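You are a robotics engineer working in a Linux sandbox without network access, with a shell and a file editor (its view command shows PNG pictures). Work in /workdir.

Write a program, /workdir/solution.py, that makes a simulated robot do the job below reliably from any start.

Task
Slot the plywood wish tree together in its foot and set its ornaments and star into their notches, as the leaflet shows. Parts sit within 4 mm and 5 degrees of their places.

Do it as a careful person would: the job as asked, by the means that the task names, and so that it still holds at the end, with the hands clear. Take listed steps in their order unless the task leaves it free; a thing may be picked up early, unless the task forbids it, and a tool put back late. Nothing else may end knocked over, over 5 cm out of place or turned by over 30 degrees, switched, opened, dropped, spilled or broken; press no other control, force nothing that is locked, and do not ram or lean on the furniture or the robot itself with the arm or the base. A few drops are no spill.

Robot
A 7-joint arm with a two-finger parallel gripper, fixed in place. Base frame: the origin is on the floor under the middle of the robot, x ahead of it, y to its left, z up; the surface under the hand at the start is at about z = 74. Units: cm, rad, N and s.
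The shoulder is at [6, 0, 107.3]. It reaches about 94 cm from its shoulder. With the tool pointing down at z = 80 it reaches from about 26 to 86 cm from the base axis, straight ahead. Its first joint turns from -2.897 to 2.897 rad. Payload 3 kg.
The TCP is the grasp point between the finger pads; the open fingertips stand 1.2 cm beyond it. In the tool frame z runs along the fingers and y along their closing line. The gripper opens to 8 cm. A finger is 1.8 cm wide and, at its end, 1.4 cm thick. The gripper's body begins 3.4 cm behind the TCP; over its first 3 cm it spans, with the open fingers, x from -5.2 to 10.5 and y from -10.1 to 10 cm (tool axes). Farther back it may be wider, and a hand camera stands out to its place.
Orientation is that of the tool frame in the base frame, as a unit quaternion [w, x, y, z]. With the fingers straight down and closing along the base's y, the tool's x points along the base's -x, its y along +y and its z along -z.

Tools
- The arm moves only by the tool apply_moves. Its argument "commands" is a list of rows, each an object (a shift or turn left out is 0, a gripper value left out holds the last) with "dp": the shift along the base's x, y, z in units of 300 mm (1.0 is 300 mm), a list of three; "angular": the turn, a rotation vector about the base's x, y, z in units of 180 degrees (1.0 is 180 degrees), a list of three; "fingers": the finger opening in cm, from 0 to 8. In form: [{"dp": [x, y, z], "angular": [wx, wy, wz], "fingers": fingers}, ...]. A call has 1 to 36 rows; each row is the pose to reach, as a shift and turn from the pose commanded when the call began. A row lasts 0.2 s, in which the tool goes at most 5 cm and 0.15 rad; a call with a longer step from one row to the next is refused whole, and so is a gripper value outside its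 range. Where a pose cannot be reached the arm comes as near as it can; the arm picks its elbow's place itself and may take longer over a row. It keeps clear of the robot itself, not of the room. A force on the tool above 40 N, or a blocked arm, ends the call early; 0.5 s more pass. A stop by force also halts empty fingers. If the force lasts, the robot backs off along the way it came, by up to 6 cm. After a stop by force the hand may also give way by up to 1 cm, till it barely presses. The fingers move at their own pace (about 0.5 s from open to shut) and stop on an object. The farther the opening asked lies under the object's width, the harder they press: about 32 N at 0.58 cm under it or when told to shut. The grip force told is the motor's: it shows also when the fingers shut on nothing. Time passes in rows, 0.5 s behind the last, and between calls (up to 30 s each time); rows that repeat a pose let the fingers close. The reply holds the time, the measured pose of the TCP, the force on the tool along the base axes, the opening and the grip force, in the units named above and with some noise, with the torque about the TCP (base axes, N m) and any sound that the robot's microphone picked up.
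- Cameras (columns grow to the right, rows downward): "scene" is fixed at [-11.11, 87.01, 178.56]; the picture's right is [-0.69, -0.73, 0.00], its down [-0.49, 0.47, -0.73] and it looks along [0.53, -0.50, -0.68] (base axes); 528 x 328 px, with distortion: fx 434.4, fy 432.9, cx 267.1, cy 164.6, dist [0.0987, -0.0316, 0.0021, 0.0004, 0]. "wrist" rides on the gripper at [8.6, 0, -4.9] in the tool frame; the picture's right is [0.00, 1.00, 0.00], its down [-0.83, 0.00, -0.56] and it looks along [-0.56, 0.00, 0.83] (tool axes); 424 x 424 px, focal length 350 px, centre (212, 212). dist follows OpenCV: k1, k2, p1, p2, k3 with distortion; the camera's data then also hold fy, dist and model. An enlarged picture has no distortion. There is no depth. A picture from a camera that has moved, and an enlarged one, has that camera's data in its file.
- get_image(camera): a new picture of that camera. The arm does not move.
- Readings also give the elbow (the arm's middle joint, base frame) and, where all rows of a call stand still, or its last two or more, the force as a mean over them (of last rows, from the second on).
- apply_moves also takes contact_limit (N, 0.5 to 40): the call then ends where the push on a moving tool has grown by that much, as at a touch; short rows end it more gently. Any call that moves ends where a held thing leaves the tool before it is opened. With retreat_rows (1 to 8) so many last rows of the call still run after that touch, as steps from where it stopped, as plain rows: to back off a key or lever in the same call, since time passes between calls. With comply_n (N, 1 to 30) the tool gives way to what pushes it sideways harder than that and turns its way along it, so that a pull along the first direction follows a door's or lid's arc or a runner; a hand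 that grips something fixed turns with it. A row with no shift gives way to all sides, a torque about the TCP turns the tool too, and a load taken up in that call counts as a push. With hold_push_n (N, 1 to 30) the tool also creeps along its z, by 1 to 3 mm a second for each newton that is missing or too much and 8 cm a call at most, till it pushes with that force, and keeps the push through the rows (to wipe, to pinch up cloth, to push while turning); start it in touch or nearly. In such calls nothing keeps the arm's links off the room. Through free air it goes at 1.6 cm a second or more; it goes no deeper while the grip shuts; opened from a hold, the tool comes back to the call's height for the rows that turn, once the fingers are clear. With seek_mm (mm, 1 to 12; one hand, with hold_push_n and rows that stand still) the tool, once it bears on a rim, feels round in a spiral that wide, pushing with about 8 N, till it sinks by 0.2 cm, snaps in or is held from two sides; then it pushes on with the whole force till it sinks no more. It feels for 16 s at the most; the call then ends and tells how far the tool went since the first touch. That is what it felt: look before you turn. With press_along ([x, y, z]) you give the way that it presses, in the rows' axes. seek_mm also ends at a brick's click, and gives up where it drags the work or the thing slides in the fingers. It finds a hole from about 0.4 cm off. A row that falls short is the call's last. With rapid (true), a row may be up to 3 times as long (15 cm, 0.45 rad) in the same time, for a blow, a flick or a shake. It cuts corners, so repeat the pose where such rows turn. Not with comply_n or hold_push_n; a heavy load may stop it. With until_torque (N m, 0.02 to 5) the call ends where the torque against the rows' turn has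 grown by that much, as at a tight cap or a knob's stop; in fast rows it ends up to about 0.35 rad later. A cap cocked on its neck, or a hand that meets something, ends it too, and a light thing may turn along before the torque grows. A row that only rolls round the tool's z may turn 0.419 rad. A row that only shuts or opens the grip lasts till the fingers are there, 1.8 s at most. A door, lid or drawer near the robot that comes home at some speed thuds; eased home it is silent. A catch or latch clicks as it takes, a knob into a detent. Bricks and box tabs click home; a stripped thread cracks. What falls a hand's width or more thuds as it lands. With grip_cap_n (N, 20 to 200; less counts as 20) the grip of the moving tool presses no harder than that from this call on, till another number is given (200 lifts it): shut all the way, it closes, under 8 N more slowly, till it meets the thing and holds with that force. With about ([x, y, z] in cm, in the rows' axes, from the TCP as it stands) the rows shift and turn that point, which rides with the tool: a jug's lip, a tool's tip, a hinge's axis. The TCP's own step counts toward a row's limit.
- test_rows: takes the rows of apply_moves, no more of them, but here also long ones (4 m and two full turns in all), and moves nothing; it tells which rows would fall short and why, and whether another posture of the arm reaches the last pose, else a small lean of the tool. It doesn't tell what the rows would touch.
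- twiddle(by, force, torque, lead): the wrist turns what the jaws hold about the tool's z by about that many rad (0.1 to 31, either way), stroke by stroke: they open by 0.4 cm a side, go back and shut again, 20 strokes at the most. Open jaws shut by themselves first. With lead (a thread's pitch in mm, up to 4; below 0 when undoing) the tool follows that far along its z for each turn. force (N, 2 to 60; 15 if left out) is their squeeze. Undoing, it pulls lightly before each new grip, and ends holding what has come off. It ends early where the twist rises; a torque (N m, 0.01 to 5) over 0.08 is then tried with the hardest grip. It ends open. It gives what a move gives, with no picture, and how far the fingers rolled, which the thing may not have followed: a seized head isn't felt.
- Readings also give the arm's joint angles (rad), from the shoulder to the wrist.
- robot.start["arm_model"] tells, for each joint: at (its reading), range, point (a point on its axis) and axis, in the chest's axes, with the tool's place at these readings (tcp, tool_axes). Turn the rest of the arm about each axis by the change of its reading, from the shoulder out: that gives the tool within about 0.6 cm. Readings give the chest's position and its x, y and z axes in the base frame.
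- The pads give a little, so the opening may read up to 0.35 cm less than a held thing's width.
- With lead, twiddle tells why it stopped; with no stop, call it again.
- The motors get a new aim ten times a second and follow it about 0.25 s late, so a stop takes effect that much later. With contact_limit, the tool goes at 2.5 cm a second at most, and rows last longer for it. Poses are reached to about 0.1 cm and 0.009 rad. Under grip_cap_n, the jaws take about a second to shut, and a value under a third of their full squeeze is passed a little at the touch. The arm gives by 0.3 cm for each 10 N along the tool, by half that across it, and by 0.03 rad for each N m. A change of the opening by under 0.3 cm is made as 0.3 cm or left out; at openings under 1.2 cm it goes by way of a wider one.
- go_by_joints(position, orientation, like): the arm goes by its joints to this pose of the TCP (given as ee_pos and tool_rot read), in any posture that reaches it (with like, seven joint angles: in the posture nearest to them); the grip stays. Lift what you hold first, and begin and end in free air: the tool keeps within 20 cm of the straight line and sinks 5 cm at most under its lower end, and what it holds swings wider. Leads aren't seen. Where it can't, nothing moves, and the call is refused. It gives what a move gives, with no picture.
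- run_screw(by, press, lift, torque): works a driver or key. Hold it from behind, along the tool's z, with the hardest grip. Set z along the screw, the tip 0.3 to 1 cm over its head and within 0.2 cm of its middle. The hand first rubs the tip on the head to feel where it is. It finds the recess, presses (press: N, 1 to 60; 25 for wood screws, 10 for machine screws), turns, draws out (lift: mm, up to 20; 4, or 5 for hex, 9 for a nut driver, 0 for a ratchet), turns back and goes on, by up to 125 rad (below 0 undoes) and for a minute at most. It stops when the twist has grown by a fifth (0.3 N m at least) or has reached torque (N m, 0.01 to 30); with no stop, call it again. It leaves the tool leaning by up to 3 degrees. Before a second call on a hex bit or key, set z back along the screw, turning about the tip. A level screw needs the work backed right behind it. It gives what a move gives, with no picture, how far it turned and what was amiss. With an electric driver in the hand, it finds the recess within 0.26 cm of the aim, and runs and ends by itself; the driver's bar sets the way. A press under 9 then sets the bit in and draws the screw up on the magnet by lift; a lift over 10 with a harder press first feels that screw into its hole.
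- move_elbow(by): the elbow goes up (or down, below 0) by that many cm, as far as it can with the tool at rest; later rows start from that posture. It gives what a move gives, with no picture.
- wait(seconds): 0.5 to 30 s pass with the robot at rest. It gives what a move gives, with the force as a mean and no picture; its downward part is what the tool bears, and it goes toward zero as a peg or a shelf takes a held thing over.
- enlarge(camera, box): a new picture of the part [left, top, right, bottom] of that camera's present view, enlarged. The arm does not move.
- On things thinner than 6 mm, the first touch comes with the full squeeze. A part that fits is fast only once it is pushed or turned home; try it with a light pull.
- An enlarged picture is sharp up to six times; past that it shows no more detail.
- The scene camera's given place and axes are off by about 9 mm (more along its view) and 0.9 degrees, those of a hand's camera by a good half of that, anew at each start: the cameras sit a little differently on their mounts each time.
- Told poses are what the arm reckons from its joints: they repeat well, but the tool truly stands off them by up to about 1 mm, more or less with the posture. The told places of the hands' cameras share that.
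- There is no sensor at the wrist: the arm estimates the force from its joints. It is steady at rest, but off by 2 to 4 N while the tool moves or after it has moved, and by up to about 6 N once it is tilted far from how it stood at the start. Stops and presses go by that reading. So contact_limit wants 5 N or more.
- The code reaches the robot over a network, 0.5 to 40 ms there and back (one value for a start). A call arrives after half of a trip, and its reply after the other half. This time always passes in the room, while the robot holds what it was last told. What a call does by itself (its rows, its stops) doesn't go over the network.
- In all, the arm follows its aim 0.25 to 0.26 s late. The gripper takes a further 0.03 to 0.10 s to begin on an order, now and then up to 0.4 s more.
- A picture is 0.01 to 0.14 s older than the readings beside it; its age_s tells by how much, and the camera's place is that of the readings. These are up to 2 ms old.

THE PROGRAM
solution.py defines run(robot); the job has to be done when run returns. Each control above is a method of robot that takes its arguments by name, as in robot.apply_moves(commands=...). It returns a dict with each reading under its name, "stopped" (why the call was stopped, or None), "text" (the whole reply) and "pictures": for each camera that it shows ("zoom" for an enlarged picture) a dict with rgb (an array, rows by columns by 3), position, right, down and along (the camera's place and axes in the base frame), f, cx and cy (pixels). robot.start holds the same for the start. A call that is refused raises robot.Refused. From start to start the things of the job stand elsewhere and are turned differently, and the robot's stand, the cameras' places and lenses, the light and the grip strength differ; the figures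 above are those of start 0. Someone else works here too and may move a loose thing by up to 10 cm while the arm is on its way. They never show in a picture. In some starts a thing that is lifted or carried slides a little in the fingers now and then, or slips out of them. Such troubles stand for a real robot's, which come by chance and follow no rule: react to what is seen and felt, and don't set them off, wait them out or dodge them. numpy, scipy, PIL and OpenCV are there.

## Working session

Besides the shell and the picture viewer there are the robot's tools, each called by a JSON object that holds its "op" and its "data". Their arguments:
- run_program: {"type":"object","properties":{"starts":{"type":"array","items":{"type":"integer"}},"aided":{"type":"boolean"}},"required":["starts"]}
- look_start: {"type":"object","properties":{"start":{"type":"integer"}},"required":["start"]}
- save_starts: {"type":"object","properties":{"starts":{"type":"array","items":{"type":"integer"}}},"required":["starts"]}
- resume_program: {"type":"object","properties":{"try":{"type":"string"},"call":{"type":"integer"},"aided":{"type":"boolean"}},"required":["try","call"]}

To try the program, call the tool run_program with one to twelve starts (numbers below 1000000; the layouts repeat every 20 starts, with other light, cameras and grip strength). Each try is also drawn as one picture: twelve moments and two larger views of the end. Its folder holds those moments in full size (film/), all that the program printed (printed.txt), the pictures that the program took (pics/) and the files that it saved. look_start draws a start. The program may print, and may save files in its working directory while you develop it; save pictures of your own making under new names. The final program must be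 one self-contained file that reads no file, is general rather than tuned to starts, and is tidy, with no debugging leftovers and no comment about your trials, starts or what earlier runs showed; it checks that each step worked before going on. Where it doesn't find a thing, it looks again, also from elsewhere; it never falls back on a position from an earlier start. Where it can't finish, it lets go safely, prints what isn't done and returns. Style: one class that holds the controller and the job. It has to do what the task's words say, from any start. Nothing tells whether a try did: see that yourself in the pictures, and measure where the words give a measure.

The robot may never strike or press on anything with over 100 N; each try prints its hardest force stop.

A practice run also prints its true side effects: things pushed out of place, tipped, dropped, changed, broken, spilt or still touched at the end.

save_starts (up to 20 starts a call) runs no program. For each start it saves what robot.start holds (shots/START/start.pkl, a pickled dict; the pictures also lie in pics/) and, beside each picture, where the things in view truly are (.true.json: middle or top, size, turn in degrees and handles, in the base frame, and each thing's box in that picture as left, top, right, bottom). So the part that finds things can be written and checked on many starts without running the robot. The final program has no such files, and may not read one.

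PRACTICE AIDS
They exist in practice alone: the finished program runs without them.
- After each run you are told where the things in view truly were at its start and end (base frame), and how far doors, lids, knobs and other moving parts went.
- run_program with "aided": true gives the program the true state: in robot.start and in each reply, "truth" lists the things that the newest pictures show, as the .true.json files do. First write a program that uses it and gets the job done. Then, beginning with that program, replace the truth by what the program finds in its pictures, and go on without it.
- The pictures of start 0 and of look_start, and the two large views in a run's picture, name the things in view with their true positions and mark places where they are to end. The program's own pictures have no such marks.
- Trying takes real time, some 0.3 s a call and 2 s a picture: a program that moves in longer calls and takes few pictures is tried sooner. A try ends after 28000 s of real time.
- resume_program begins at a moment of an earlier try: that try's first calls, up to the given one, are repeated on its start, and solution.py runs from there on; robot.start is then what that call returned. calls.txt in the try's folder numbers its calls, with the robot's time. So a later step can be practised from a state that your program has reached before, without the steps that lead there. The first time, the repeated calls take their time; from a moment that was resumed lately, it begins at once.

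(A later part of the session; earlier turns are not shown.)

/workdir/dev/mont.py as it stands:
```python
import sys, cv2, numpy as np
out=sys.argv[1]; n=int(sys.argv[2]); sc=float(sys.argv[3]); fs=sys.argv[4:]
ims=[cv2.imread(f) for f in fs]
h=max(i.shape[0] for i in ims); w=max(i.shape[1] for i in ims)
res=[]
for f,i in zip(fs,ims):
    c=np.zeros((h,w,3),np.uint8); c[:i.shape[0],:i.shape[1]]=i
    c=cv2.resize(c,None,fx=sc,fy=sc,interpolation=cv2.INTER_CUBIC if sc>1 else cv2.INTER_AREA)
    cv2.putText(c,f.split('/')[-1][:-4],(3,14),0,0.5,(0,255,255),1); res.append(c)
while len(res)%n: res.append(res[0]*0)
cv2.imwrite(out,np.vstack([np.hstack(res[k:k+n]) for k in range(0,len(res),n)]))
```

View /workdir/dev/m.png

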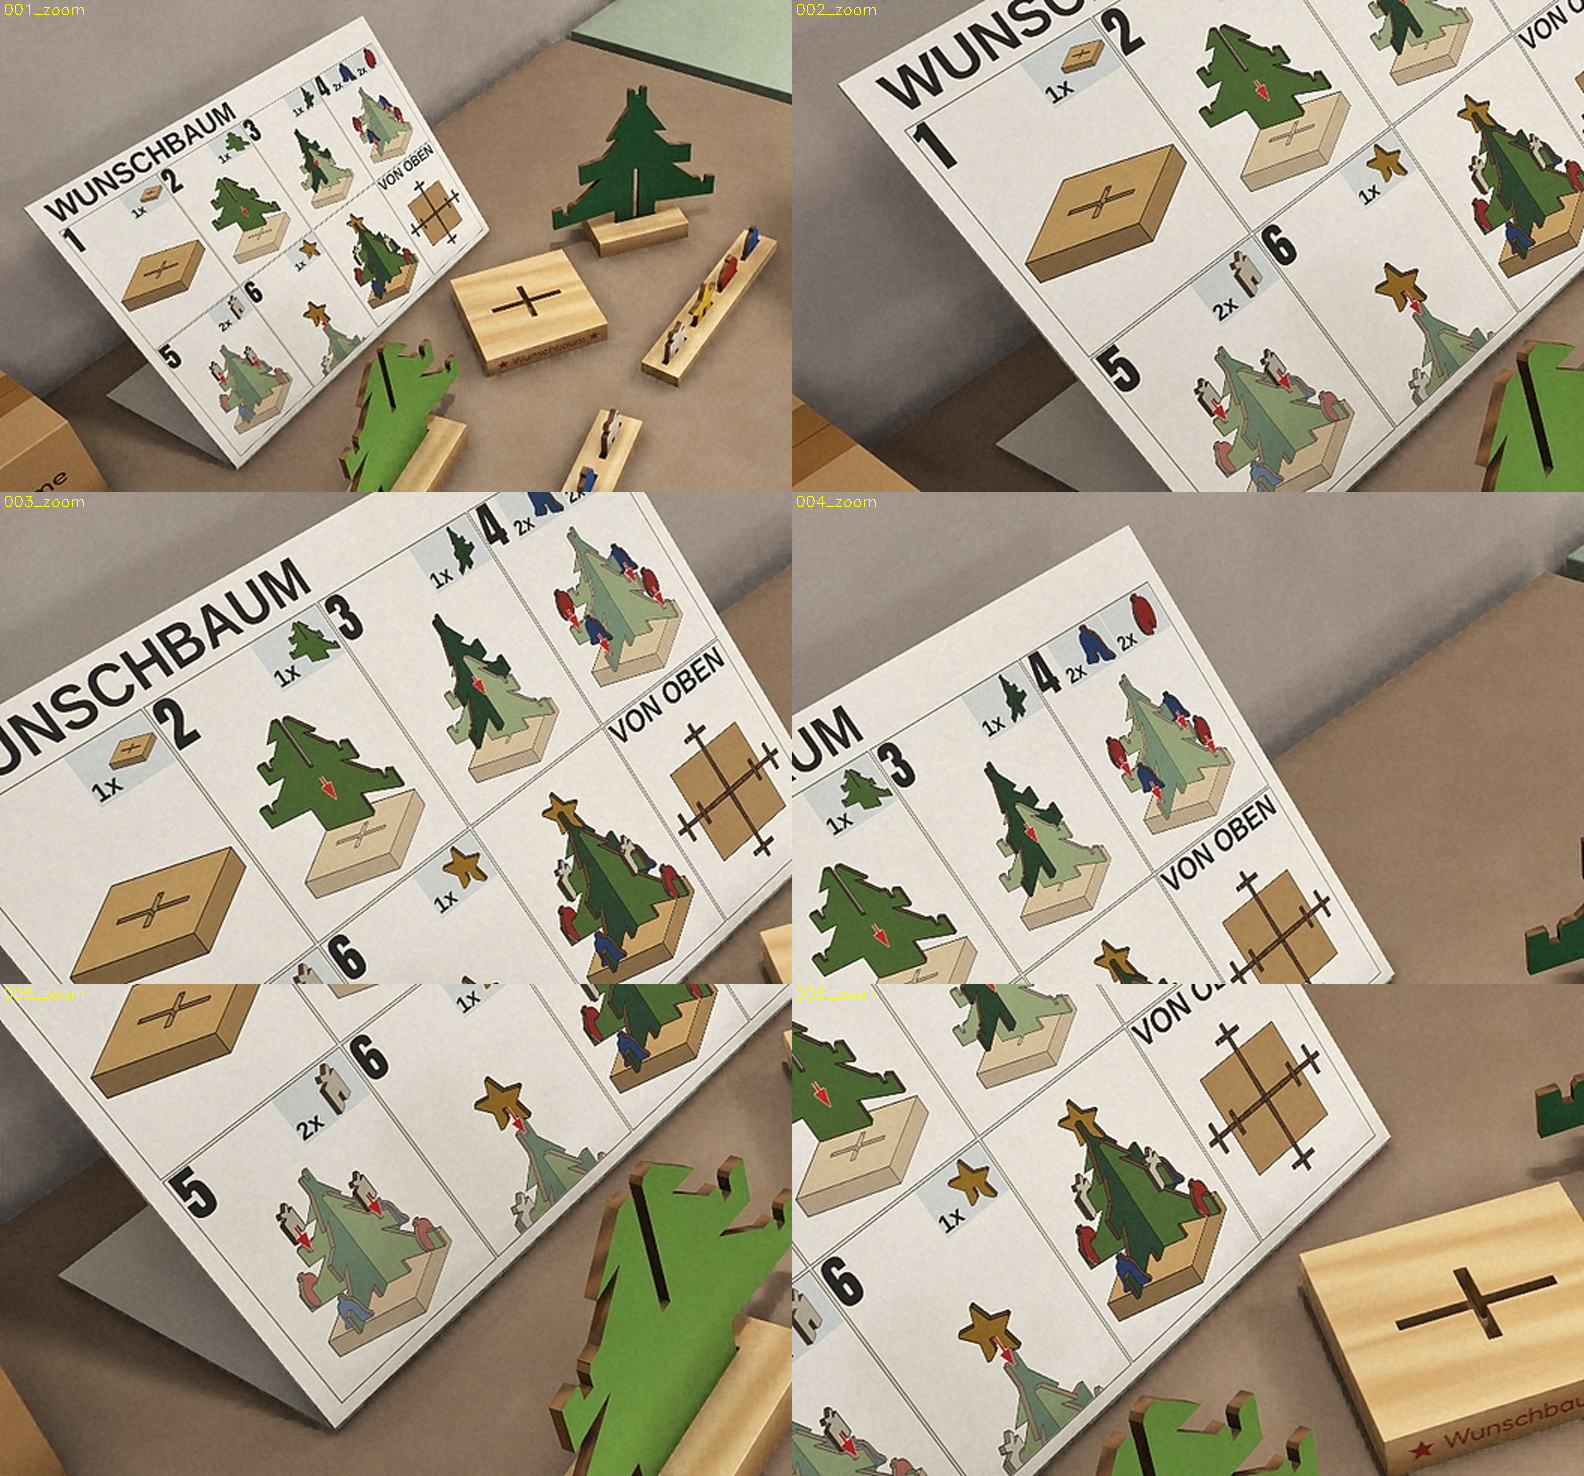

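View /workdir/runs/004_start2/film.png

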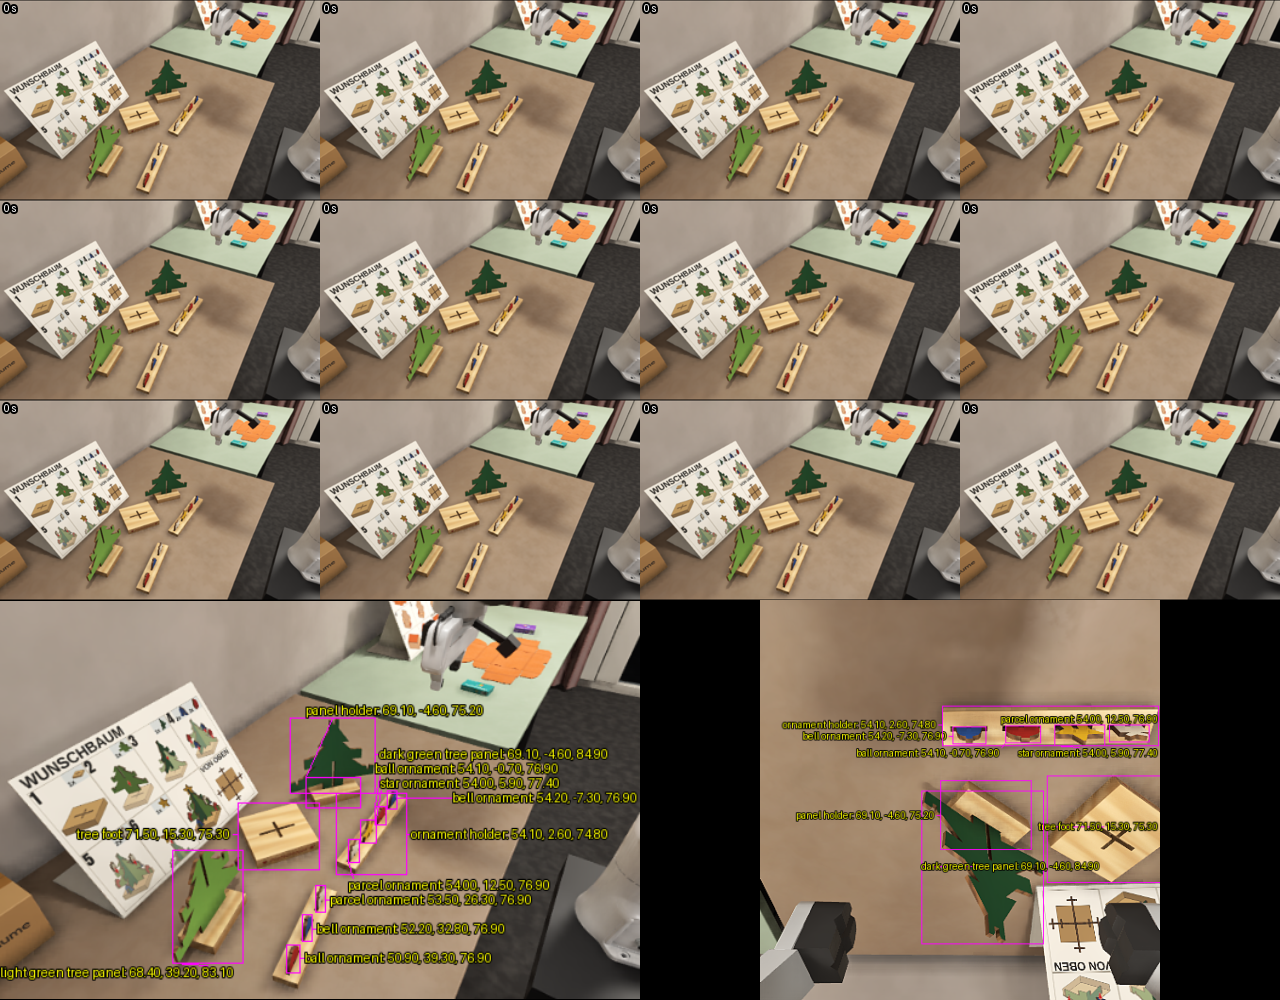

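```bash
cd /workdir; ls runs/004_start2/film; cat runs/004_start2/calls.txt; python3 -c "
import cv2,glob
for f in sorted(glob.glob('runs/004_start2/film/*')): print(f, cv2.imread(f).shape if f.endswith('g') else '')
"
```

```text
00_0s.png
01_0s.png
02_0s.png
03_0s.png
04_0s.png
05_0s.png
06_0s.png
07_0s.png
08_0s.png
09_0s.png
10_0s.png
11_0s.png
1 0.0 s enlarge
2 0.1 s enlarge
3 0.1 s enlarge
4 0.2 s enlarge
5 0.2 s enlarge
6 0.3 s enlarge
runs/004_start2/film/00_0s.png (400, 640, 3)
runs/004_start2/film/01_0s.png (400, 640, 3)
runs/004_start2/film/02_0s.png (400, 640, 3)
runs/004_start2/film/03_0s.png (400, 640, 3)
runs/004_start2/film/04_0s.png (400, 640, 3)
runs/004_start2/film/05_0s.png (400, 640, 3)
runs/004_start2/film/06_0s.png (400, 640, 3)
runs/004_start2/film/07_0s.png (400, 640, 3)
runs/004_start2/film/08_0s.png (400, 640, 3)
runs/004_start2/film/09_0s.png (400, 640, 3)
runs/004_start2/film/10_0s.png (400, 640, 3)
runs/004_start2/film/11_0s.png (400, 640, 3)
```

```bash
cd /workdir; python3 -c "
import json, numpy as np
for i in range(20):
    d=json.load(open(f'shots/{i}/pics/000_scene.true.json'))['things']
    out=[]
    for k in (0,1,2,4,7):
        t=d[k]; c=np.array(t['centre'][:2])-[6,0]; a=np.radians(t['yaw']); u=np.array([np.cos(a),np.sin(a)]); n=np.array([-u[1],u[0]])
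        out.append('%s r%.0f az%3.0f dn%3.0f du%3.0f'%(t['name'][:5],np.hypot(*c),np.degrees(np.arctan2(c[1],c[0])),abs(c@n),c@u))
    f=np.array(d[0]['centre'][:2])
    print('%2d'%i,' | '.join(out), '| near %.1f'%min(np.hypot(*(np.array(t['centre'][:2])-f)) for t in d[3:10]))
"
cat > solution.py <<'EOF'
import numpy as np, cv2, pickle
from scipy.spatial.transform import Rotation as Rot
def Rq(q): return Rot.from_quat([q[1],q[2],q[3],q[0]]).as_matrix()
def toolR(az,tilt,flip=False):
    a=np.array([np.cos(az),np.sin(az),0]); z=np.sin(tilt)*a+np.cos(tilt)*np.array([0,0,-1.]); y=np.array([-a[1],a[0],0])
    if flip: y=-y
    return np.c_[np.cross(y,z),y,z]
class A:
    def __init__(s,robot): s.r=robot; s.st=robot.start; s.log=[]
    @property
    def p(s): return np.array(s.st['ee_pos'])
    @property
    def R(s): return Rq(s.st['tool_rot'])
    def go(s,p,R=None,f=None,step=4.,**kw):
        R=s.R if R is None else R
        d=np.array(p)-s.p; w=Rot.from_matrix(R@s.R.T).as_rotvec()
        n=int(max(1,np.ceil(np.linalg.norm(d)/step),np.ceil(np.linalg.norm(w)/0.13)))
        rows=[dict(dp=list(d*k/n/30),angular=list(w*k/n/np.pi)) for k in range(1,n+1)]
        if f is not None:
            for r in rows: r['fingers']=f
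        s.st=s.r.apply_moves(commands=rows+[rows[-1]],**kw)
        print('go',np.round(p,1),'err',np.round(s.p-p,2),np.round(Rot.from_matrix(R@s.R.T).as_rotvec(),3),s.st['stopped'],s.st['joint angles'],list(s.st.get('pictures',{})))
    def view(s,target,az,tilt,dist):
        R=toolR(az,tilt); cam=np.array(target)-dist*(R@[-0.563,0,0.826]); s.go(cam-R@[8.6,0,-4.9],R)
    def snap(s,tag,pts=None):
        r=s.r.get_image(camera='wrist') if pts is None else None
        if pts is not None:
            c=s.p+s.R@[8.6,0,-4.9]; M=s.R@np.array([[0,1,0],[-.826,0,-.563],[-.563,0,.826]]).T
            q=(np.array(pts[0])-c)@M; uv=212+349.5*q[:2]/q[2]; h=349.5*pts[1]/q[2]
            r=s.r.enlarge(camera='wrist',box=[float(x) for x in np.clip([uv[0]-h,uv[1]-h,uv[0]+h,uv[1]+h],0,424)])
        pic=list(r['pictures'].values())[0]
        s.log.append(dict(tag=tag,pic=pic,p=s.p,R=s.R))
def run(robot):
    a=A(robot); T=robot.start['truth']
    print(T)
    def az(t):
        x=np.radians(t['yaw'])+np.pi/2
        return x if np.cos(x)>0 else x+np.pi
    for k in (2,1):
        t=T[k]; c=np.array(t['centre']); A0=az(t); u=np.array([-np.sin(A0),np.cos(A0),0])
        a.view(c,A0,np.radians(20),33)
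        a.snap('p%d'%k,(c,13))
        for du,dz in ((-6,-4),(0,-4),(6,-4),(-4,3),(4,3),(0,7)):
            a.snap('p%d'%k,(c+u*du+[0,0,dz],5))
    for k in (3,4,5,7):
        t=T[k]; c=np.array(t['centre']); A0=az(t)
        a.view(c,A0,np.radians(10),24)
        a.snap('o%d'%k,(c,3.5))
    c=np.array(T[0]['centre'])+[0,0,1.3]
    a.go(a.p+[0,0,12])
    a.view(c,0.3,np.radians(-20),32)
    a.snap('f',(c,10)); a.snap('f',(c,4.5))
    pickle.dump(a.log,open('log.pkl','wb'))
EOF
```

```text
 0 tree  r65 az 19 dn 25 du 60 | light r76 az 42 dn 71 du-29 | dark  r58 az -6 dn 52 du 26 | bell  r52 az 43 dn 51 du -4 | star  r47 az 13 dn 45 du-15 | near 15.4
 1 tree  r52 az 27 dn 43 du 30 | light r84 az 37 dn 38 du-75 | dark  r60 az  8 dn 60 du -6 | bell  r73 az 43 dn 50 du-53 | star  r48 az  3 dn 47 du-10 | near 14.4
 2 tree  r67 az 13 dn 46 du 49 | light r74 az 32 dn 69 du-25 | dark  r63 az -4 dn 53 du-35 | bell  r57 az 35 dn 52 du-22 | star  r48 az  7 dn 48 du -5 | near 17.7
 3 tree  r65 az 10 dn 10 du-64 | light r71 az 32 dn 62 du-35 | dark  r62 az-11 dn 61 du  8 | bell  r63 az 42 dn 19 du-60 | star  r47 az 15 dn 43 du-21 | near 18.5
 4 tree  r76 az 62 dn 32 du 69 | light r88 az 75 dn 67 du-58 | dark  r68 az 41 dn 68 du -1 | bell  r64 az 79 dn 55 du-32 | star  r49 az 49 dn 46 du-19 | near 21.0
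 5 tree  r67 az 11 dn 43 du-51 | light r78 az 32 dn 57 du-53 | dark  r66 az-15 dn 63 du-21 | bell  r53 az 34 dn 40 du-35 | star  r46 az  6 dn 46 du -4 | near 20.2
 6 tree  r51 az 30 dn 21 du-47 | light r78 az 39 dn 43 du-65 | dark  r58 az  4 dn 57 du 11 | bell  r67 az 44 dn 41 du-52 | star  r41 az  5 dn 41 du -7 | near 14.1
 7 tree  r74 az 27 dn 69 du-27 | light r86 az 43 dn 79 du-34 | dark  r65 az -0 dn 64 du -6 | bell  r72 az 44 dn 52 du-49 | star  r44 az 30 dn 43 du -8 | near 17.9
 8 tree  r72 az 64 dn 71 du -9 | light r84 az 78 dn 84 du -5 | dark  r67 az 43 dn 67 du -2 | bell  r73 az 86 dn 60 du-41 | star  r58 az 48 dn 57 du -5 | near 17.2
 9 tree  r77 az 59 dn 76 du -5 | light r87 az 72 dn 67 du-56 | dark  r76 az 38 dn 73 du-22 | bell  r70 az 76 dn 54 du-44 | star  r53 az 49 dn 53 du -3 | near 19.5
10 tree  r75 az 56 dn 74 du-10 | light r86 az 73 dn 82 du-26 | dark  r72 az 37 dn 51 du 50 | bell  r65 az 79 dn 63 du-14 | star  r54 az 47 dn 51 du 17 | near 22.8
11 tree  r63 az 45 dn 53 du-34 | light r86 az 49 dn 58 du-63 | dark  r75 az 15 dn 73 du-15 | bell  r77 az 57 dn  7 du-77 | star  r60 az 25 dn 37 du-47 | near 15.0
12 tree  r77 az 61 dn 60 du 49 | light r87 az 77 dn 87 du-11 | dark  r69 az 44 dn 64 du-24 | bell  r65 az 72 dn 63 du-17 | star  r55 az 45 dn 52 du-18 | near 15.1
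13 tree  r70 az 17 dn 16 du-68 | light r80 az 39 dn 52 du-61 | dark  r61 az -4 dn 60 du 14 | bell  r67 az 42 dn 38 du-55 | star  r44 az 18 dn 31 du-32 | near 21.7
14 tree  r69 az 28 dn 59 du-36 | light r86 az 42 dn 52 du-69 | dark  r60 az  4 dn 60 du  6 | bell  r76 az 47 dn 59 du-48 | star  r48 az  5 dn 48 du -3 | near 19.6
15 tree  r74 az 20 dn 72 du 18 | light r88 az 38 dn 87 du-16 | dark  r67 az -1 dn 57 du 35 | bell  r66 az 40 dn 65 du -7 | star  r46 az 15 dn 39 du-26 | near 20.1
16 tree  r60 az  9 dn 12 du-58 | light r72 az 36 dn 27 du-66 | dark  r76 az-10 dn 75 du 12 | bell  r46 az 38 dn 32 du-32 | star  r44 az  4 dn 41 du-15 | near 13.0
17 tree  r69 az 24 dn 65 du-24 | light r78 az 41 dn 23 du-74 | dark  r63 az -0 dn 63 du  2 | bell  r58 az 48 dn 42 du-40 | star  r38 az 23 dn 34 du-18 | near 25.2
18 tree  r65 az 13 dn 14 du-64 | light r79 az 31 dn 78 du-10 | dark  r73 az -6 dn 68 du 25 | bell  r57 az 42 dn 21 du-53 | star  r45 az 14 dn 45 du -2 | near 20.3
19 tree  r71 az 22 dn 70 du -7 | light r85 az 39 dn 71 du-46 | dark  r60 az  4 dn 60 du -6 | bell  r80 az 45 dn 55 du-58 | star  r47 az 20 dn 46 du-13 | near 21.8
```

{"op": "run_program", "data": {"starts": [0], "aided": true}}

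```text
start 0: the program ran to its end; ended at 15 s after 28 calls; force stops 0; side effects: none; picture: runs/005_start0/film.png
truly, at the start (base frame, cm): tree foot middle [67.9, 20.8, 75.3], turned -4.0 degrees; light green tree panel middle [62.6, 51.1, 83.1], turned -70.0 degrees; dark green tree panel middle [64.0, -5.6, 84.9], turned -69.0 degrees; ball ornament middle [39.8, 40.1, 76.9], turned -52.0 degrees; bell ornament middle [43.9, 34.9, 76.9], turned -52.0 degrees; parcel ornament middle [48.0, 29.7, 76.9], turned -52.0 degrees; parcel ornament middle [52.8, 17.6, 76.9], turned -95.0 degrees; star ornament middle [52.2, 11.0, 77.4], turned -95.0 degrees; ball ornament middle [51.6, 4.5, 76.9], turned -95.0 degrees; bell ornament middle [50.9, -2.1, 76.9], turned -95.0 degrees; ornament holder middle [51.9, 7.7, 74.8], turned -95.0 degrees; panel holder middle [64.0, -5.6, 75.2], turned -69.0 degrees
truly, at the end (base frame, cm): tree foot middle [67.9, 20.8, 75.3], turned -4.0 degrees; light green tree panel middle [62.6, 51.1, 83.1], turned -70.0 degrees; dark green tree panel middle [64.0, -5.6, 84.9], turned -69.0 degrees; ball ornament middle [39.8, 40.1, 76.9], turned -52.0 degrees; bell ornament middle [43.9, 34.9, 76.9], turned -52.0 degrees; parcel ornament middle [48.0, 29.7, 76.9], turned -52.0 degrees; parcel ornament middle [52.8, 17.6, 76.9], turned -95.0 degrees; star ornament middle [52.2, 11.0, 77.4], turned -95.0 degrees; ball ornament middle [51.6, 4.5, 76.9], turned -95.0 degrees; bell ornament middle [50.9, -2.1, 76.9], turned -95.0 degrees; leaflet middle [87.3, 33.3, 87.3], turned -89.0 degrees; ornament holder middle [51.9, 7.7, 74.8], turned -95.0 degrees; panel holder middle [64.0, -5.6, 75.2], turned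 -69.0 degrees; ornament holder middle [43.9, 34.9, 74.8], turned -52.0 degrees; panel holder middle [62.6, 51.1, 75.2], turned -70.0 degrees
nel', 'centre': [62.6, 51.1, 83.1], 'size': [21.6, 0.6, 16.6], 'yaw': -70.0, 'tilt': 0, 'foot_top_z': [74.8, 91.4]}, {'name': 'dark green tree panel', 'centre': [64.0, -5.6, 84.9], 'size': [21.6, 0.6, 20.3], 'yaw': -69.0, 'tilt': 0, 'foot_top_z': [74.8, 95.1]}, {'name': 'ball ornament', 'centre': [39.8, 40.1, 76.9], 'size': [4.2, 0.6, 4.5], 'yaw': -52.0, 'tilt': 0, 'foot_top_z': [74.7, 79.2]}, {'name': 'bell ornament', 'centre': [43.9, 34.9, 76.9], 'size': [4.2, 0.6, 4.5], 'yaw': -52.0, 'tilt': 0, 'foot_top_z': [74.7, 79.2]}, {'name': 'parcel ornament', 'centre': [48.0, 29.7, 76.9], 'size': [3.4, 0.6, 4.4], 'yaw': -52.0, 'tilt': 0, 'foot_top_z': [74.7, 79.1]}, {'name': 'parcel ornament', 'centre': [52.8, 17.6, 76.9], 'size': [3.4, 0.6, 4.4], 'yaw': -95.0, 'tilt': 0, 'foot_top_z': [74.7, 79.1]}, {'name': 'star ornament', 'centre': [52.2, 11.0, 77.4], 'size': [5.9, 0.6, 5.5], 'yaw': -95.0, 'tilt': 0, 'foot_top_z': [74.7, 80.2]}, {'name': 'ball ornament', 'centre': [51.6, 4.5, 76.9], 'size': [4.2, 0.6, 4.5], 'yaw': -95.0, 'tilt': 0, 'foot_top_z': [74.7, 79.2]}, {'name': 'bell ornament', 'centre': [50.9, -2.1, 76.9], 'size': [4.2, 0.6, 4.5], 'yaw': -95.0, 'tilt': 0, 'foot_top_z': [74.7, 79.2]}, {'name': 'ornament holder', 'centre': [51.9, 7.7, 74.8], 'size': [26.4, 4.5, 1.6], 'yaw': -95.0, 'tilt': 0, 'foot_top_z': [74.0, 75.6]}, {'name': 'panel holder', 'centre': [64.0, -5.6, 75.2], 'size': [12.0, 7.0, 2.4], 'yaw': -69.0, 'tilt': 0, 'foot_top_z': [74.0, 76.4]}]
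go [ 48.1 -11.7 102.5] err [-0.04 -0.04  0.05] [ 0.001  0.005 -0.003] None [-0.052, -0.403, -0.269, 2.697, 0.213, 0.567, -0.85] []
go [ 46.6  45.3 100.7] err [ 0.05  0.02 -0.09] [-0.003 -0.005 -0.001] None [0.133, 0.187, 0.738, 2.154, -0.517, 0.599, 0.888] []
go [33.9 35.5 90.7] err [-0.01  0.01  0.03] [0.004 0.003 0.001] None [0.094, -0.052, 0.824, 2.667, -0.028, 0.344, 0.284] []
go [38.  30.3 90.7] err [-0.05  0.02  0.01] [-0.001 -0.006 -0.002] None [0.077, -0.082, 0.709, 2.704, 0.117, 0.332, 0.017] []
go [42.1 25.1 90.7] err [ 0.04 -0.01  0.02] [-0.004  0.002  0.   ] None [0.03, -0.079, 0.602, 2.707, 0.161, 0.325, -0.175] []
go [44.8 11.6 91.2] err [-0.01 -0.03 -0.02] [ 0.002 -0.004  0.003] None [-0.265, -0.206, 0.618, 2.805, 0.124, 0.354, 0.328] []
go [ 44.8  11.6 103.2] err [0.01 0.02 0.01] [ 0.002 -0.     0.   ] None [-0.152, -0.52, 0.473, 2.691, 0.234, 0.773, 0.22] []
go [ 66.5  20.4 100.1] err [ 0.03  0.01 -0.07] [-0.001  0.001 -0.004] None [-0.054, 0.627, 0.513, 1.386, -0.251, 1.552, 0.173] []
```

```bash
cd /workdir; ls runs/005_start0 runs/005_start0/pics | head -30; f=(runs/005_start0/pics/*zoom.png); python3 dev/mont.py dev/m.png 4 1 ${f[@]:0:7} ${f[@]:7:7}; python3 dev/mont.py dev/m2.png 3 1.2 ${f[@]:14:6}
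```

```text
runs/005_start0:
calls.txt
film
film.png
log.pkl
pics
printed.txt
solution.py

runs/005_start0/pics:
000_scene.json
000_scene.png
000_wrist.json
000_wrist.png
002_zoom.json
002_zoom.png
003_zoom.json
003_zoom.png
004_zoom.json
004_zoom.png
005_zoom.json
005_zoom.png
006_zoom.json
006_zoom.png
007_zoom.json
007_zoom.png
008_zoom.json
008_zoom.png
011_zoom.json
011_zoom.png
```

View /workdir/dev/m.png

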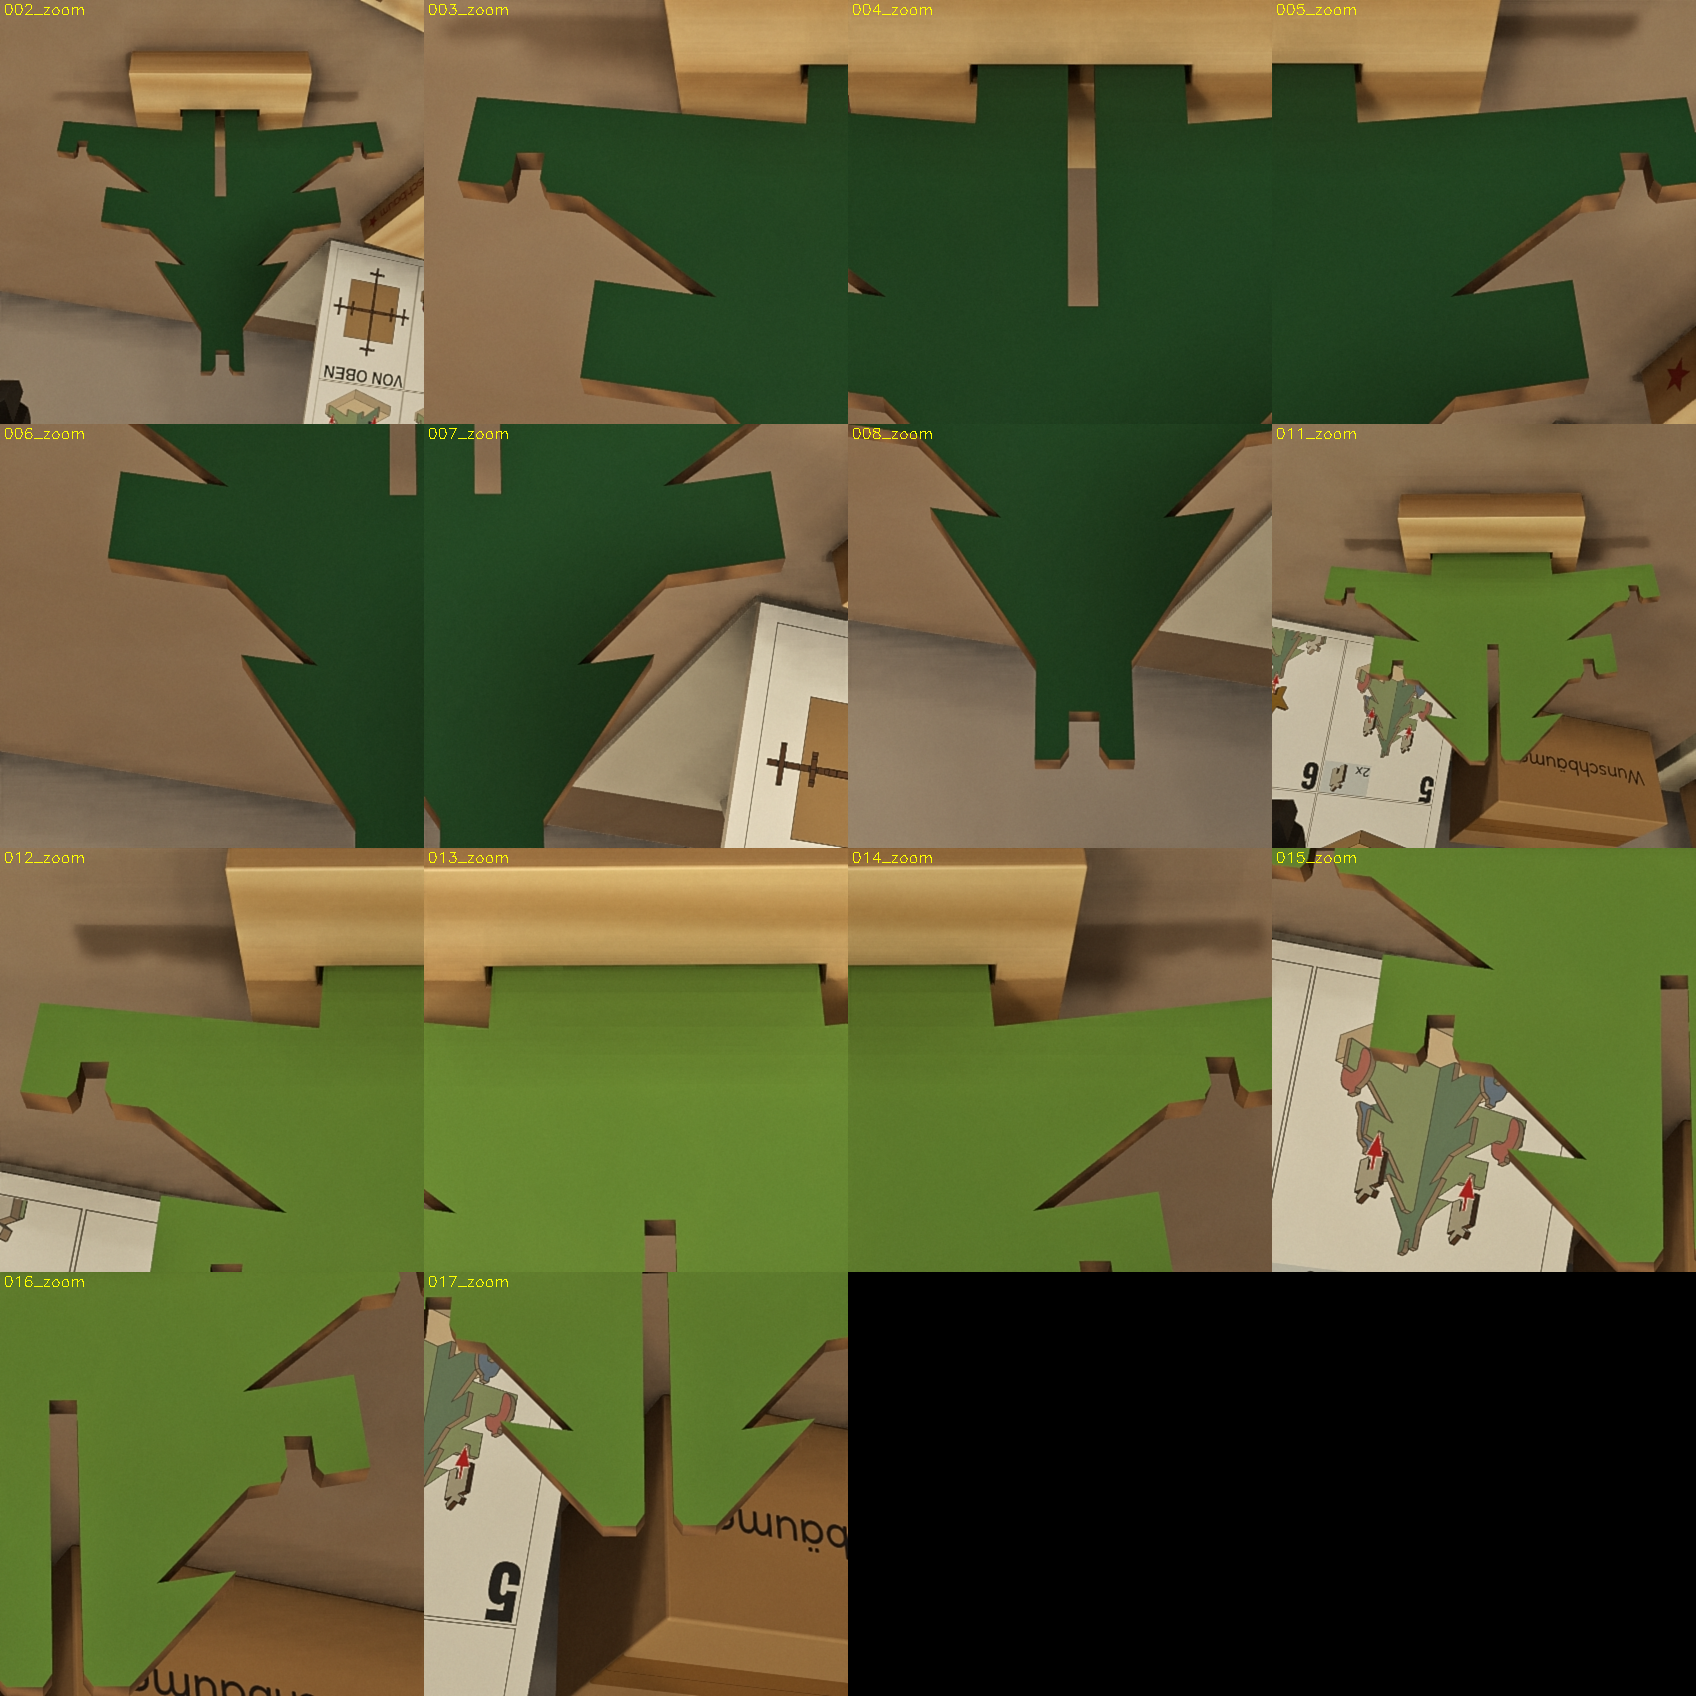

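View /workdir/dev/m2.png

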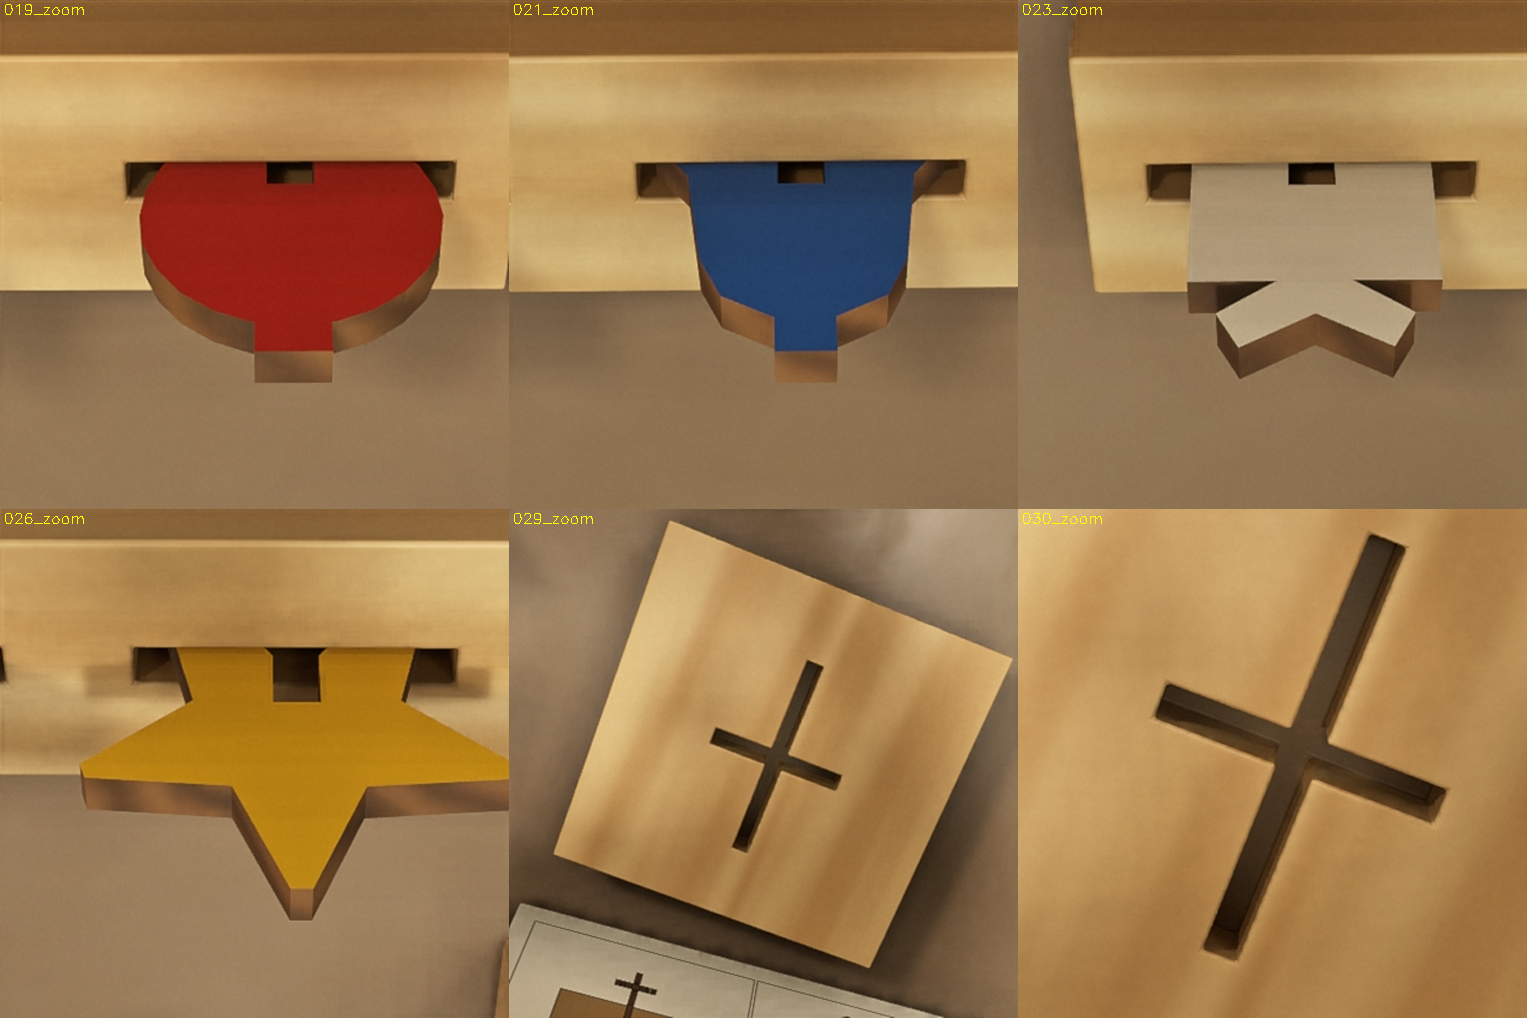

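```bash
cd /workdir; cat > dev/rect.py <<'EOF'
import pickle, numpy as np, cv2, json
L=pickle.load(open('runs/005_start0/log.pkl','rb'))
T=json.load(open('shots/0/pics/000_scene.true.json'))['things']
def rect(pic,o,u,v,ur,vr,s):
    U,V=np.meshgrid(np.arange(ur[0],ur[1],1/s),np.arange(vr[1],vr[0],-1/s))
    P=o+U[...,None]*u+V[...,None]*v-pic['position']
    z=P@pic['along']; x=pic['cx']+pic['f']*(P@pic['right'])/z; y=pic['cy']+pic['f']*(P@pic['down'])/z
    im=cv2.remap(pic['rgb'],x.astype('f4'),y.astype('f4'),cv2.INTER_CUBIC)
    return im,(x>1)&(x<422)&(y>1)&(y<422)
for e in L[:3]:
    p=e['pic']; print(p['f'],p['cx'],p['cy'],e['R'].T@(p['position']-e['p']), np.round(e['R'].T@np.c_[p['right'],p['down'],p['along']],4).tolist())
for k,tag in ((2,'p2'),(1,'p1'),(3,'o3'),(4,'o4'),(5,'o5'),(7,'o7')):
    t=T[k]; a=np.radians(t['yaw']); u=np.array([np.cos(a),np.sin(a),0]); n=np.array([u[1],-u[0],0]); n=n if n[0]<0 else -n
    o=np.r_[t['centre'][:2],t['foot_top_z'][0]]+0.3*n
    ur,vr,s=((-12,12),(-1,22),40) if tag[0]=='p' else ((-4,4),(-1,7),60)
    acc=None
    for e in L:
        if e['tag']==tag:
            im,m=rect(e['pic'],o,u,np.array([0,0,1.]),ur,vr,s)
            if acc is None: acc=im
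            else: acc[m]=im[m]
    f=acc.astype(float); r,g,b=f[...,0],f[...,1],f[...,2]
    m={'p':g-r>8,'3':r-g>85,'4':b-r>10,'5':(b>0.68*r)&(r>135),'7':(r-b>130)&(b<50)}[tag[0] if tag[0]=='p' else tag[1]]
    c=max(cv2.findContours(m.astype('u1'),cv2.RETR_EXTERNAL,cv2.CHAIN_APPROX_NONE)[0],key=cv2.contourArea)
    c=cv2.approxPolyDP(c,2.0 if tag[0]=='p' else 1.5,True)[:,0]
    print(tag,np.round(np.c_[c[:,0]/s+ur[0],vr[1]-c[:,1]/s],2).tolist())
    cv2.imwrite(f'dev/r_{tag}.png',acc[...,::-1])
EOF
python3 dev/rect.py; python3 dev/mont.py dev/m.png 2 0.8 dev/r_p?.png; python3 dev/mont.py dev/m2.png 4 0.8 dev/r_o?.png
```

```text
538.7 211.6 213.9 [ 8.69328648 -0.02401792 -4.86760653] [[-0.0012, -0.8271, -0.5621], [1.0, 0.0003, -0.0026], [0.0023, -0.5621, 0.827]]
1498.5 464.9 355.8 [ 8.69674565 -0.02399184 -4.85822391] [[-0.0012, -0.8272, -0.562], [1.0, 0.0003, -0.0026], [0.0023, -0.5621, 0.8271]]
1498.5 210.5 355.0 [ 8.6968102  -0.01463974 -4.8476157 ] [[-0.0012, -0.8271, -0.562], [1.0, 0.0002, -0.0026], [0.0023, -0.562, 0.8272]]
p2 [[10.4, 5.12], [9.35, 5.32], [9.18, 5.1], [9.18, 4.27], [8.52, 4.25], [8.45, 5.15], [8.25, 5.5], [7.4, 5.65], [4.12, 8.57], [4.12, 8.65], [4.77, 8.6], [6.77, 8.25], [6.77, 10.85], [3.9, 11.35], [1.68, 13.78], [1.68, 13.88], [3.2, 13.65], [3.28, 13.7], [0.65, 17.68], [0.62, 19.98], [0.07, 19.95], [-0.07, 19.73], [-0.12, 18.88], [-0.78, 18.9], [-0.8, 19.68], [-0.97, 19.95], [-1.53, 19.98], [-1.53, 17.68], [-4.15, 13.68], [-2.85, 13.88], [-2.55, 13.85], [-2.55, 13.75], [-4.75, 11.32], [-7.62, 10.8], [-7.6, 8.2], [-5.55, 8.57], [-4.95, 8.57], [-8.2, 5.62], [-9.02, 5.48], [-9.28, 5.02], [-9.25, 4.43], [-9.32, 4.2], [-9.98, 4.25], [-9.98, 5.05], [-10.15, 5.27], [-10.92, 5.15], [-10.95, 5.05], [-11.12, 5.0], [-11.2, 2.43], [-10.9, 2.4], [-3.0, 3.27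], [-2.95, 1.25], [-0.78, 1.27], [-0.72, 8.95], [-0.05, 8.9], [-0.03, 1.25], [2.18, 1.27], [2.15, 3.1], [2.22, 3.3], [10.38, 2.43]]
p1 [[10.35, 5.25], [9.95, 5.38], [9.25, 5.45], [9.12, 5.25], [9.1, 4.45], [8.45, 4.4], [8.43, 5.25], [8.18, 5.65], [7.32, 5.82], [4.12, 8.65], [4.15, 8.72], [6.75, 8.3], [6.75, 10.95], [5.68, 11.15], [5.5, 10.9], [5.5, 10.12], [4.88, 10.05], [4.8, 10.15], [4.8, 10.92], [4.6, 11.3], [3.88, 11.45], [1.68, 13.82], [1.68, 13.92], [3.28, 13.72], [0.85, 16.32], [0.07, 16.32], [-0.1, 16.08], [-0.07, 9.0], [-0.18, 8.93], [-0.72, 8.93], [-0.8, 9.43], [-0.8, 16.0], [-1.03, 16.32], [-1.78, 16.32], [-4.2, 13.68], [-2.85, 13.9], [-2.57, 13.9], [-2.57, 13.8], [-4.7, 11.45], [-5.5, 11.25], [-5.68, 10.9], [-5.75, 10.0], [-6.38, 10.02], [-6.4, 10.88], [-6.55, 11.08], [-7.62, 10.88], [-7.6, 8.22], [-5.38, 8.65], [-4.97, 8.62], [-8.2, 5.7], [-9.05, 5.55], [-9.28, 5.15], [-9.32, 4.3], [-9.98, 4.3], [-10.0, 5.15], [-10.15, 5.35], [-10.58, 5.3], [-11.18, 5.1], [-11.2, 2.52], [-11.12, 2.43], [-4.45, 3.32], [-4.38, 1.32], [3.57, 1.4], [3.55, 2.98], [3.62, 3.4], [10.32, 2.55]]
o3 [[-0.97, 4.05], [-0.98, 3.55], [-1.52, 3.33], [-1.95, 3.0], [-2.32, 2.53], [-2.48, 2.13], [-2.58, 1.45], [-2.52, 0.95], [-2.3, 0.45], [-1.53, 0.48], [-0.87, 0.45], [-0.83, 0.52], [-0.83, 0.82], [-0.78, 0.87], [-0.47, 0.88], [-0.13, 0.85], [-0.1, 0.47], [1.32, 0.45], [1.55, 0.97], [1.62, 1.43], [1.57, 2.05], [1.35, 2.57], [0.97, 3.05], [0.58, 3.33], [0.02, 3.57], [0.0, 4.07]]
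o4 [[-0.88, 4.08], [-0.9, 3.48], [-1.6, 3.08], [-1.85, 2.53], [-1.92, 2.25], [-2.08, 0.68], [-2.23, 0.42], [-0.85, 0.43], [-0.83, 0.83], [-0.8, 0.88], [-0.2, 0.87], [-0.15, 0.8], [-0.17, 0.53], [-0.12, 0.43], [1.25, 0.47], [1.1, 0.73], [0.92, 2.38], [0.6, 3.1], [-0.1, 3.5], [-0.12, 4.08]]
o5 [[1.17, 2.82], [-0.03, 2.82], [0.78, 3.42], [0.48, 4.02], [-0.52, 3.4], [-1.53, 3.98], [-1.83, 3.4], [-1.02, 2.8], [-2.2, 2.78], [-2.22, 2.25], [-2.18, 2.18], [-2.22, 2.0], [-2.2, 2.05], [-2.18, 1.97], [-2.13, 1.98], [-2.1, 1.95], [-2.12, 1.9], [-2.18, 1.93], [-2.2, 1.88], [-2.13, 1.82], [-2.15, 1.87], [-2.1, 1.92], [-2.02, 1.85], [-1.98, 1.92], [-1.92, 1.92], [-1.95, 1.83], [-1.88, 1.9], [-1.85, 1.87], [-1.88, 1.77], [-1.85, 1.77], [-1.83, 1.87], [-1.67, 1.93], [-1.65, 1.9], [-1.7, 1.83], [-1.67, 1.82], [-1.65, 1.88], [-1.62, 1.82], [-1.52, 1.93], [-1.57, 1.93], [-1.52, 2.03], [-1.43, 1.95], [-1.48, 1.92], [-1.43, 1.83], [-1.48, 1.77], [-1.5, 1.87], [-1.55, 1.82], [-1.48, 1.77], [-1.52, 1.73], [-1.47, 1.75], [-1.42, 1.67], [-1.43, 1.75], [-1.38, 1.8], [-1.32, 1.7], [-1.27, 1.77], [-1.3, 1.78], [-1.28, 1.82], [-1.18, 1.77], [-1.13, 1.83], [-1.12, 1.78], [-1.15, 1.77], [-1.08, 1.72], [-1.1, 1.78], [-1.03, 1.92], [-1.0, 1.88], [-1.03, 1.78], [-0.97, 1.77], [-1.0, 1.8], [-0.97, 1.9], [-0.98, 1.87], [-1.02, 1.9], [-1.02, 2.0], [-0.95, 1.93], [-0.93, 2.03], [-0.88, 2.0], [-0.92, 1.97], [-0.88, 1.88], [-0.92, 1.93], [-0.88, 1.98], [-0.82, 1.97], [-0.87, 1.85], [-0.83, 1.9], [-0.78, 1.85], [-0.8, 1.98], [-0.75, 2.0], [-0.73, 1.97], [-0.72, 2.0], [-0.67, 1.95], [-0.73, 1.92], [-0.67, 1.95], [-0.67, 1.88], [-0.62, 1.85], [-0.58, 1.88], [-0.63, 1.88], [-0.6, 1.95], [-0.55, 1.95], [-0.5, 1.85], [-0.43, 1.87], [-0.53, 1.93], [-0.45, 1.95], [-0.33, 1.83], [-0.35, 1.75], [-0.27, 1.77], [-0.28, 1.82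], [-0.23, 1.87], [-0.18, 1.83], [-0.22, 1.73], [0.0, 1.78], [0.0, 1.88], [0.03, 1.87], [0.02, 1.83], [0.07, 1.85], [0.03, 1.97], [0.1, 1.95], [0.1, 1.87], [0.15, 1.83], [0.18, 1.88], [0.2, 1.85], [0.2, 1.9], [0.12, 1.92], [0.15, 1.93], [0.12, 2.0], [0.15, 2.02], [0.17, 2.13], [0.18, 2.05], [0.22, 2.05], [0.18, 1.98], [0.27, 1.95], [0.23, 1.87], [0.32, 1.95], [0.33, 1.9], [0.38, 1.93], [0.42, 1.85], [0.42, 1.93], [0.48, 1.87], [0.45, 1.82], [0.5, 1.83], [0.52, 1.78], [0.5, 1.87], [0.53, 1.9], [0.57, 1.83], [0.58, 1.87], [0.62, 1.83], [0.58, 1.93], [0.62, 1.98], [0.73, 1.83], [0.67, 1.82], [0.73, 1.78], [0.7, 1.75], [0.73, 1.73], [0.77, 1.82], [0.7, 1.88], [0.78, 1.9], [0.78, 1.97], [0.83, 1.93], [0.83, 1.88], [0.85, 1.92], [0.88, 1.87], [0.88, 1.92], [0.93, 1.92], [0.92, 1.8], [0.93, 1.87], [1.05, 1.85], [1.07, 1.8], [1.03, 1.78], [1.1, 1.75], [1.08, 1.85], [1.13, 1.88], [1.15, 1.72]]
o7 [[-3.25, 3.17], [-3.28, 2.82], [-1.9, 1.62], [-2.1, 0.6], [-1.2, 0.62], [-0.87, 0.58], [-0.8, 0.7], [-0.82, 1.55], [-0.77, 1.67], [-0.13, 1.67], [-0.08, 1.62], [-0.08, 0.75], [-0.03, 0.6], [0.08, 0.63], [1.2, 0.6], [1.2, 0.73], [1.0, 1.6], [2.5, 2.9], [2.42, 3.13], [0.47, 3.28], [0.42, 3.33], [-0.33, 5.13], [-0.58, 5.13], [-1.27, 3.48], [-1.38, 3.3]]
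```

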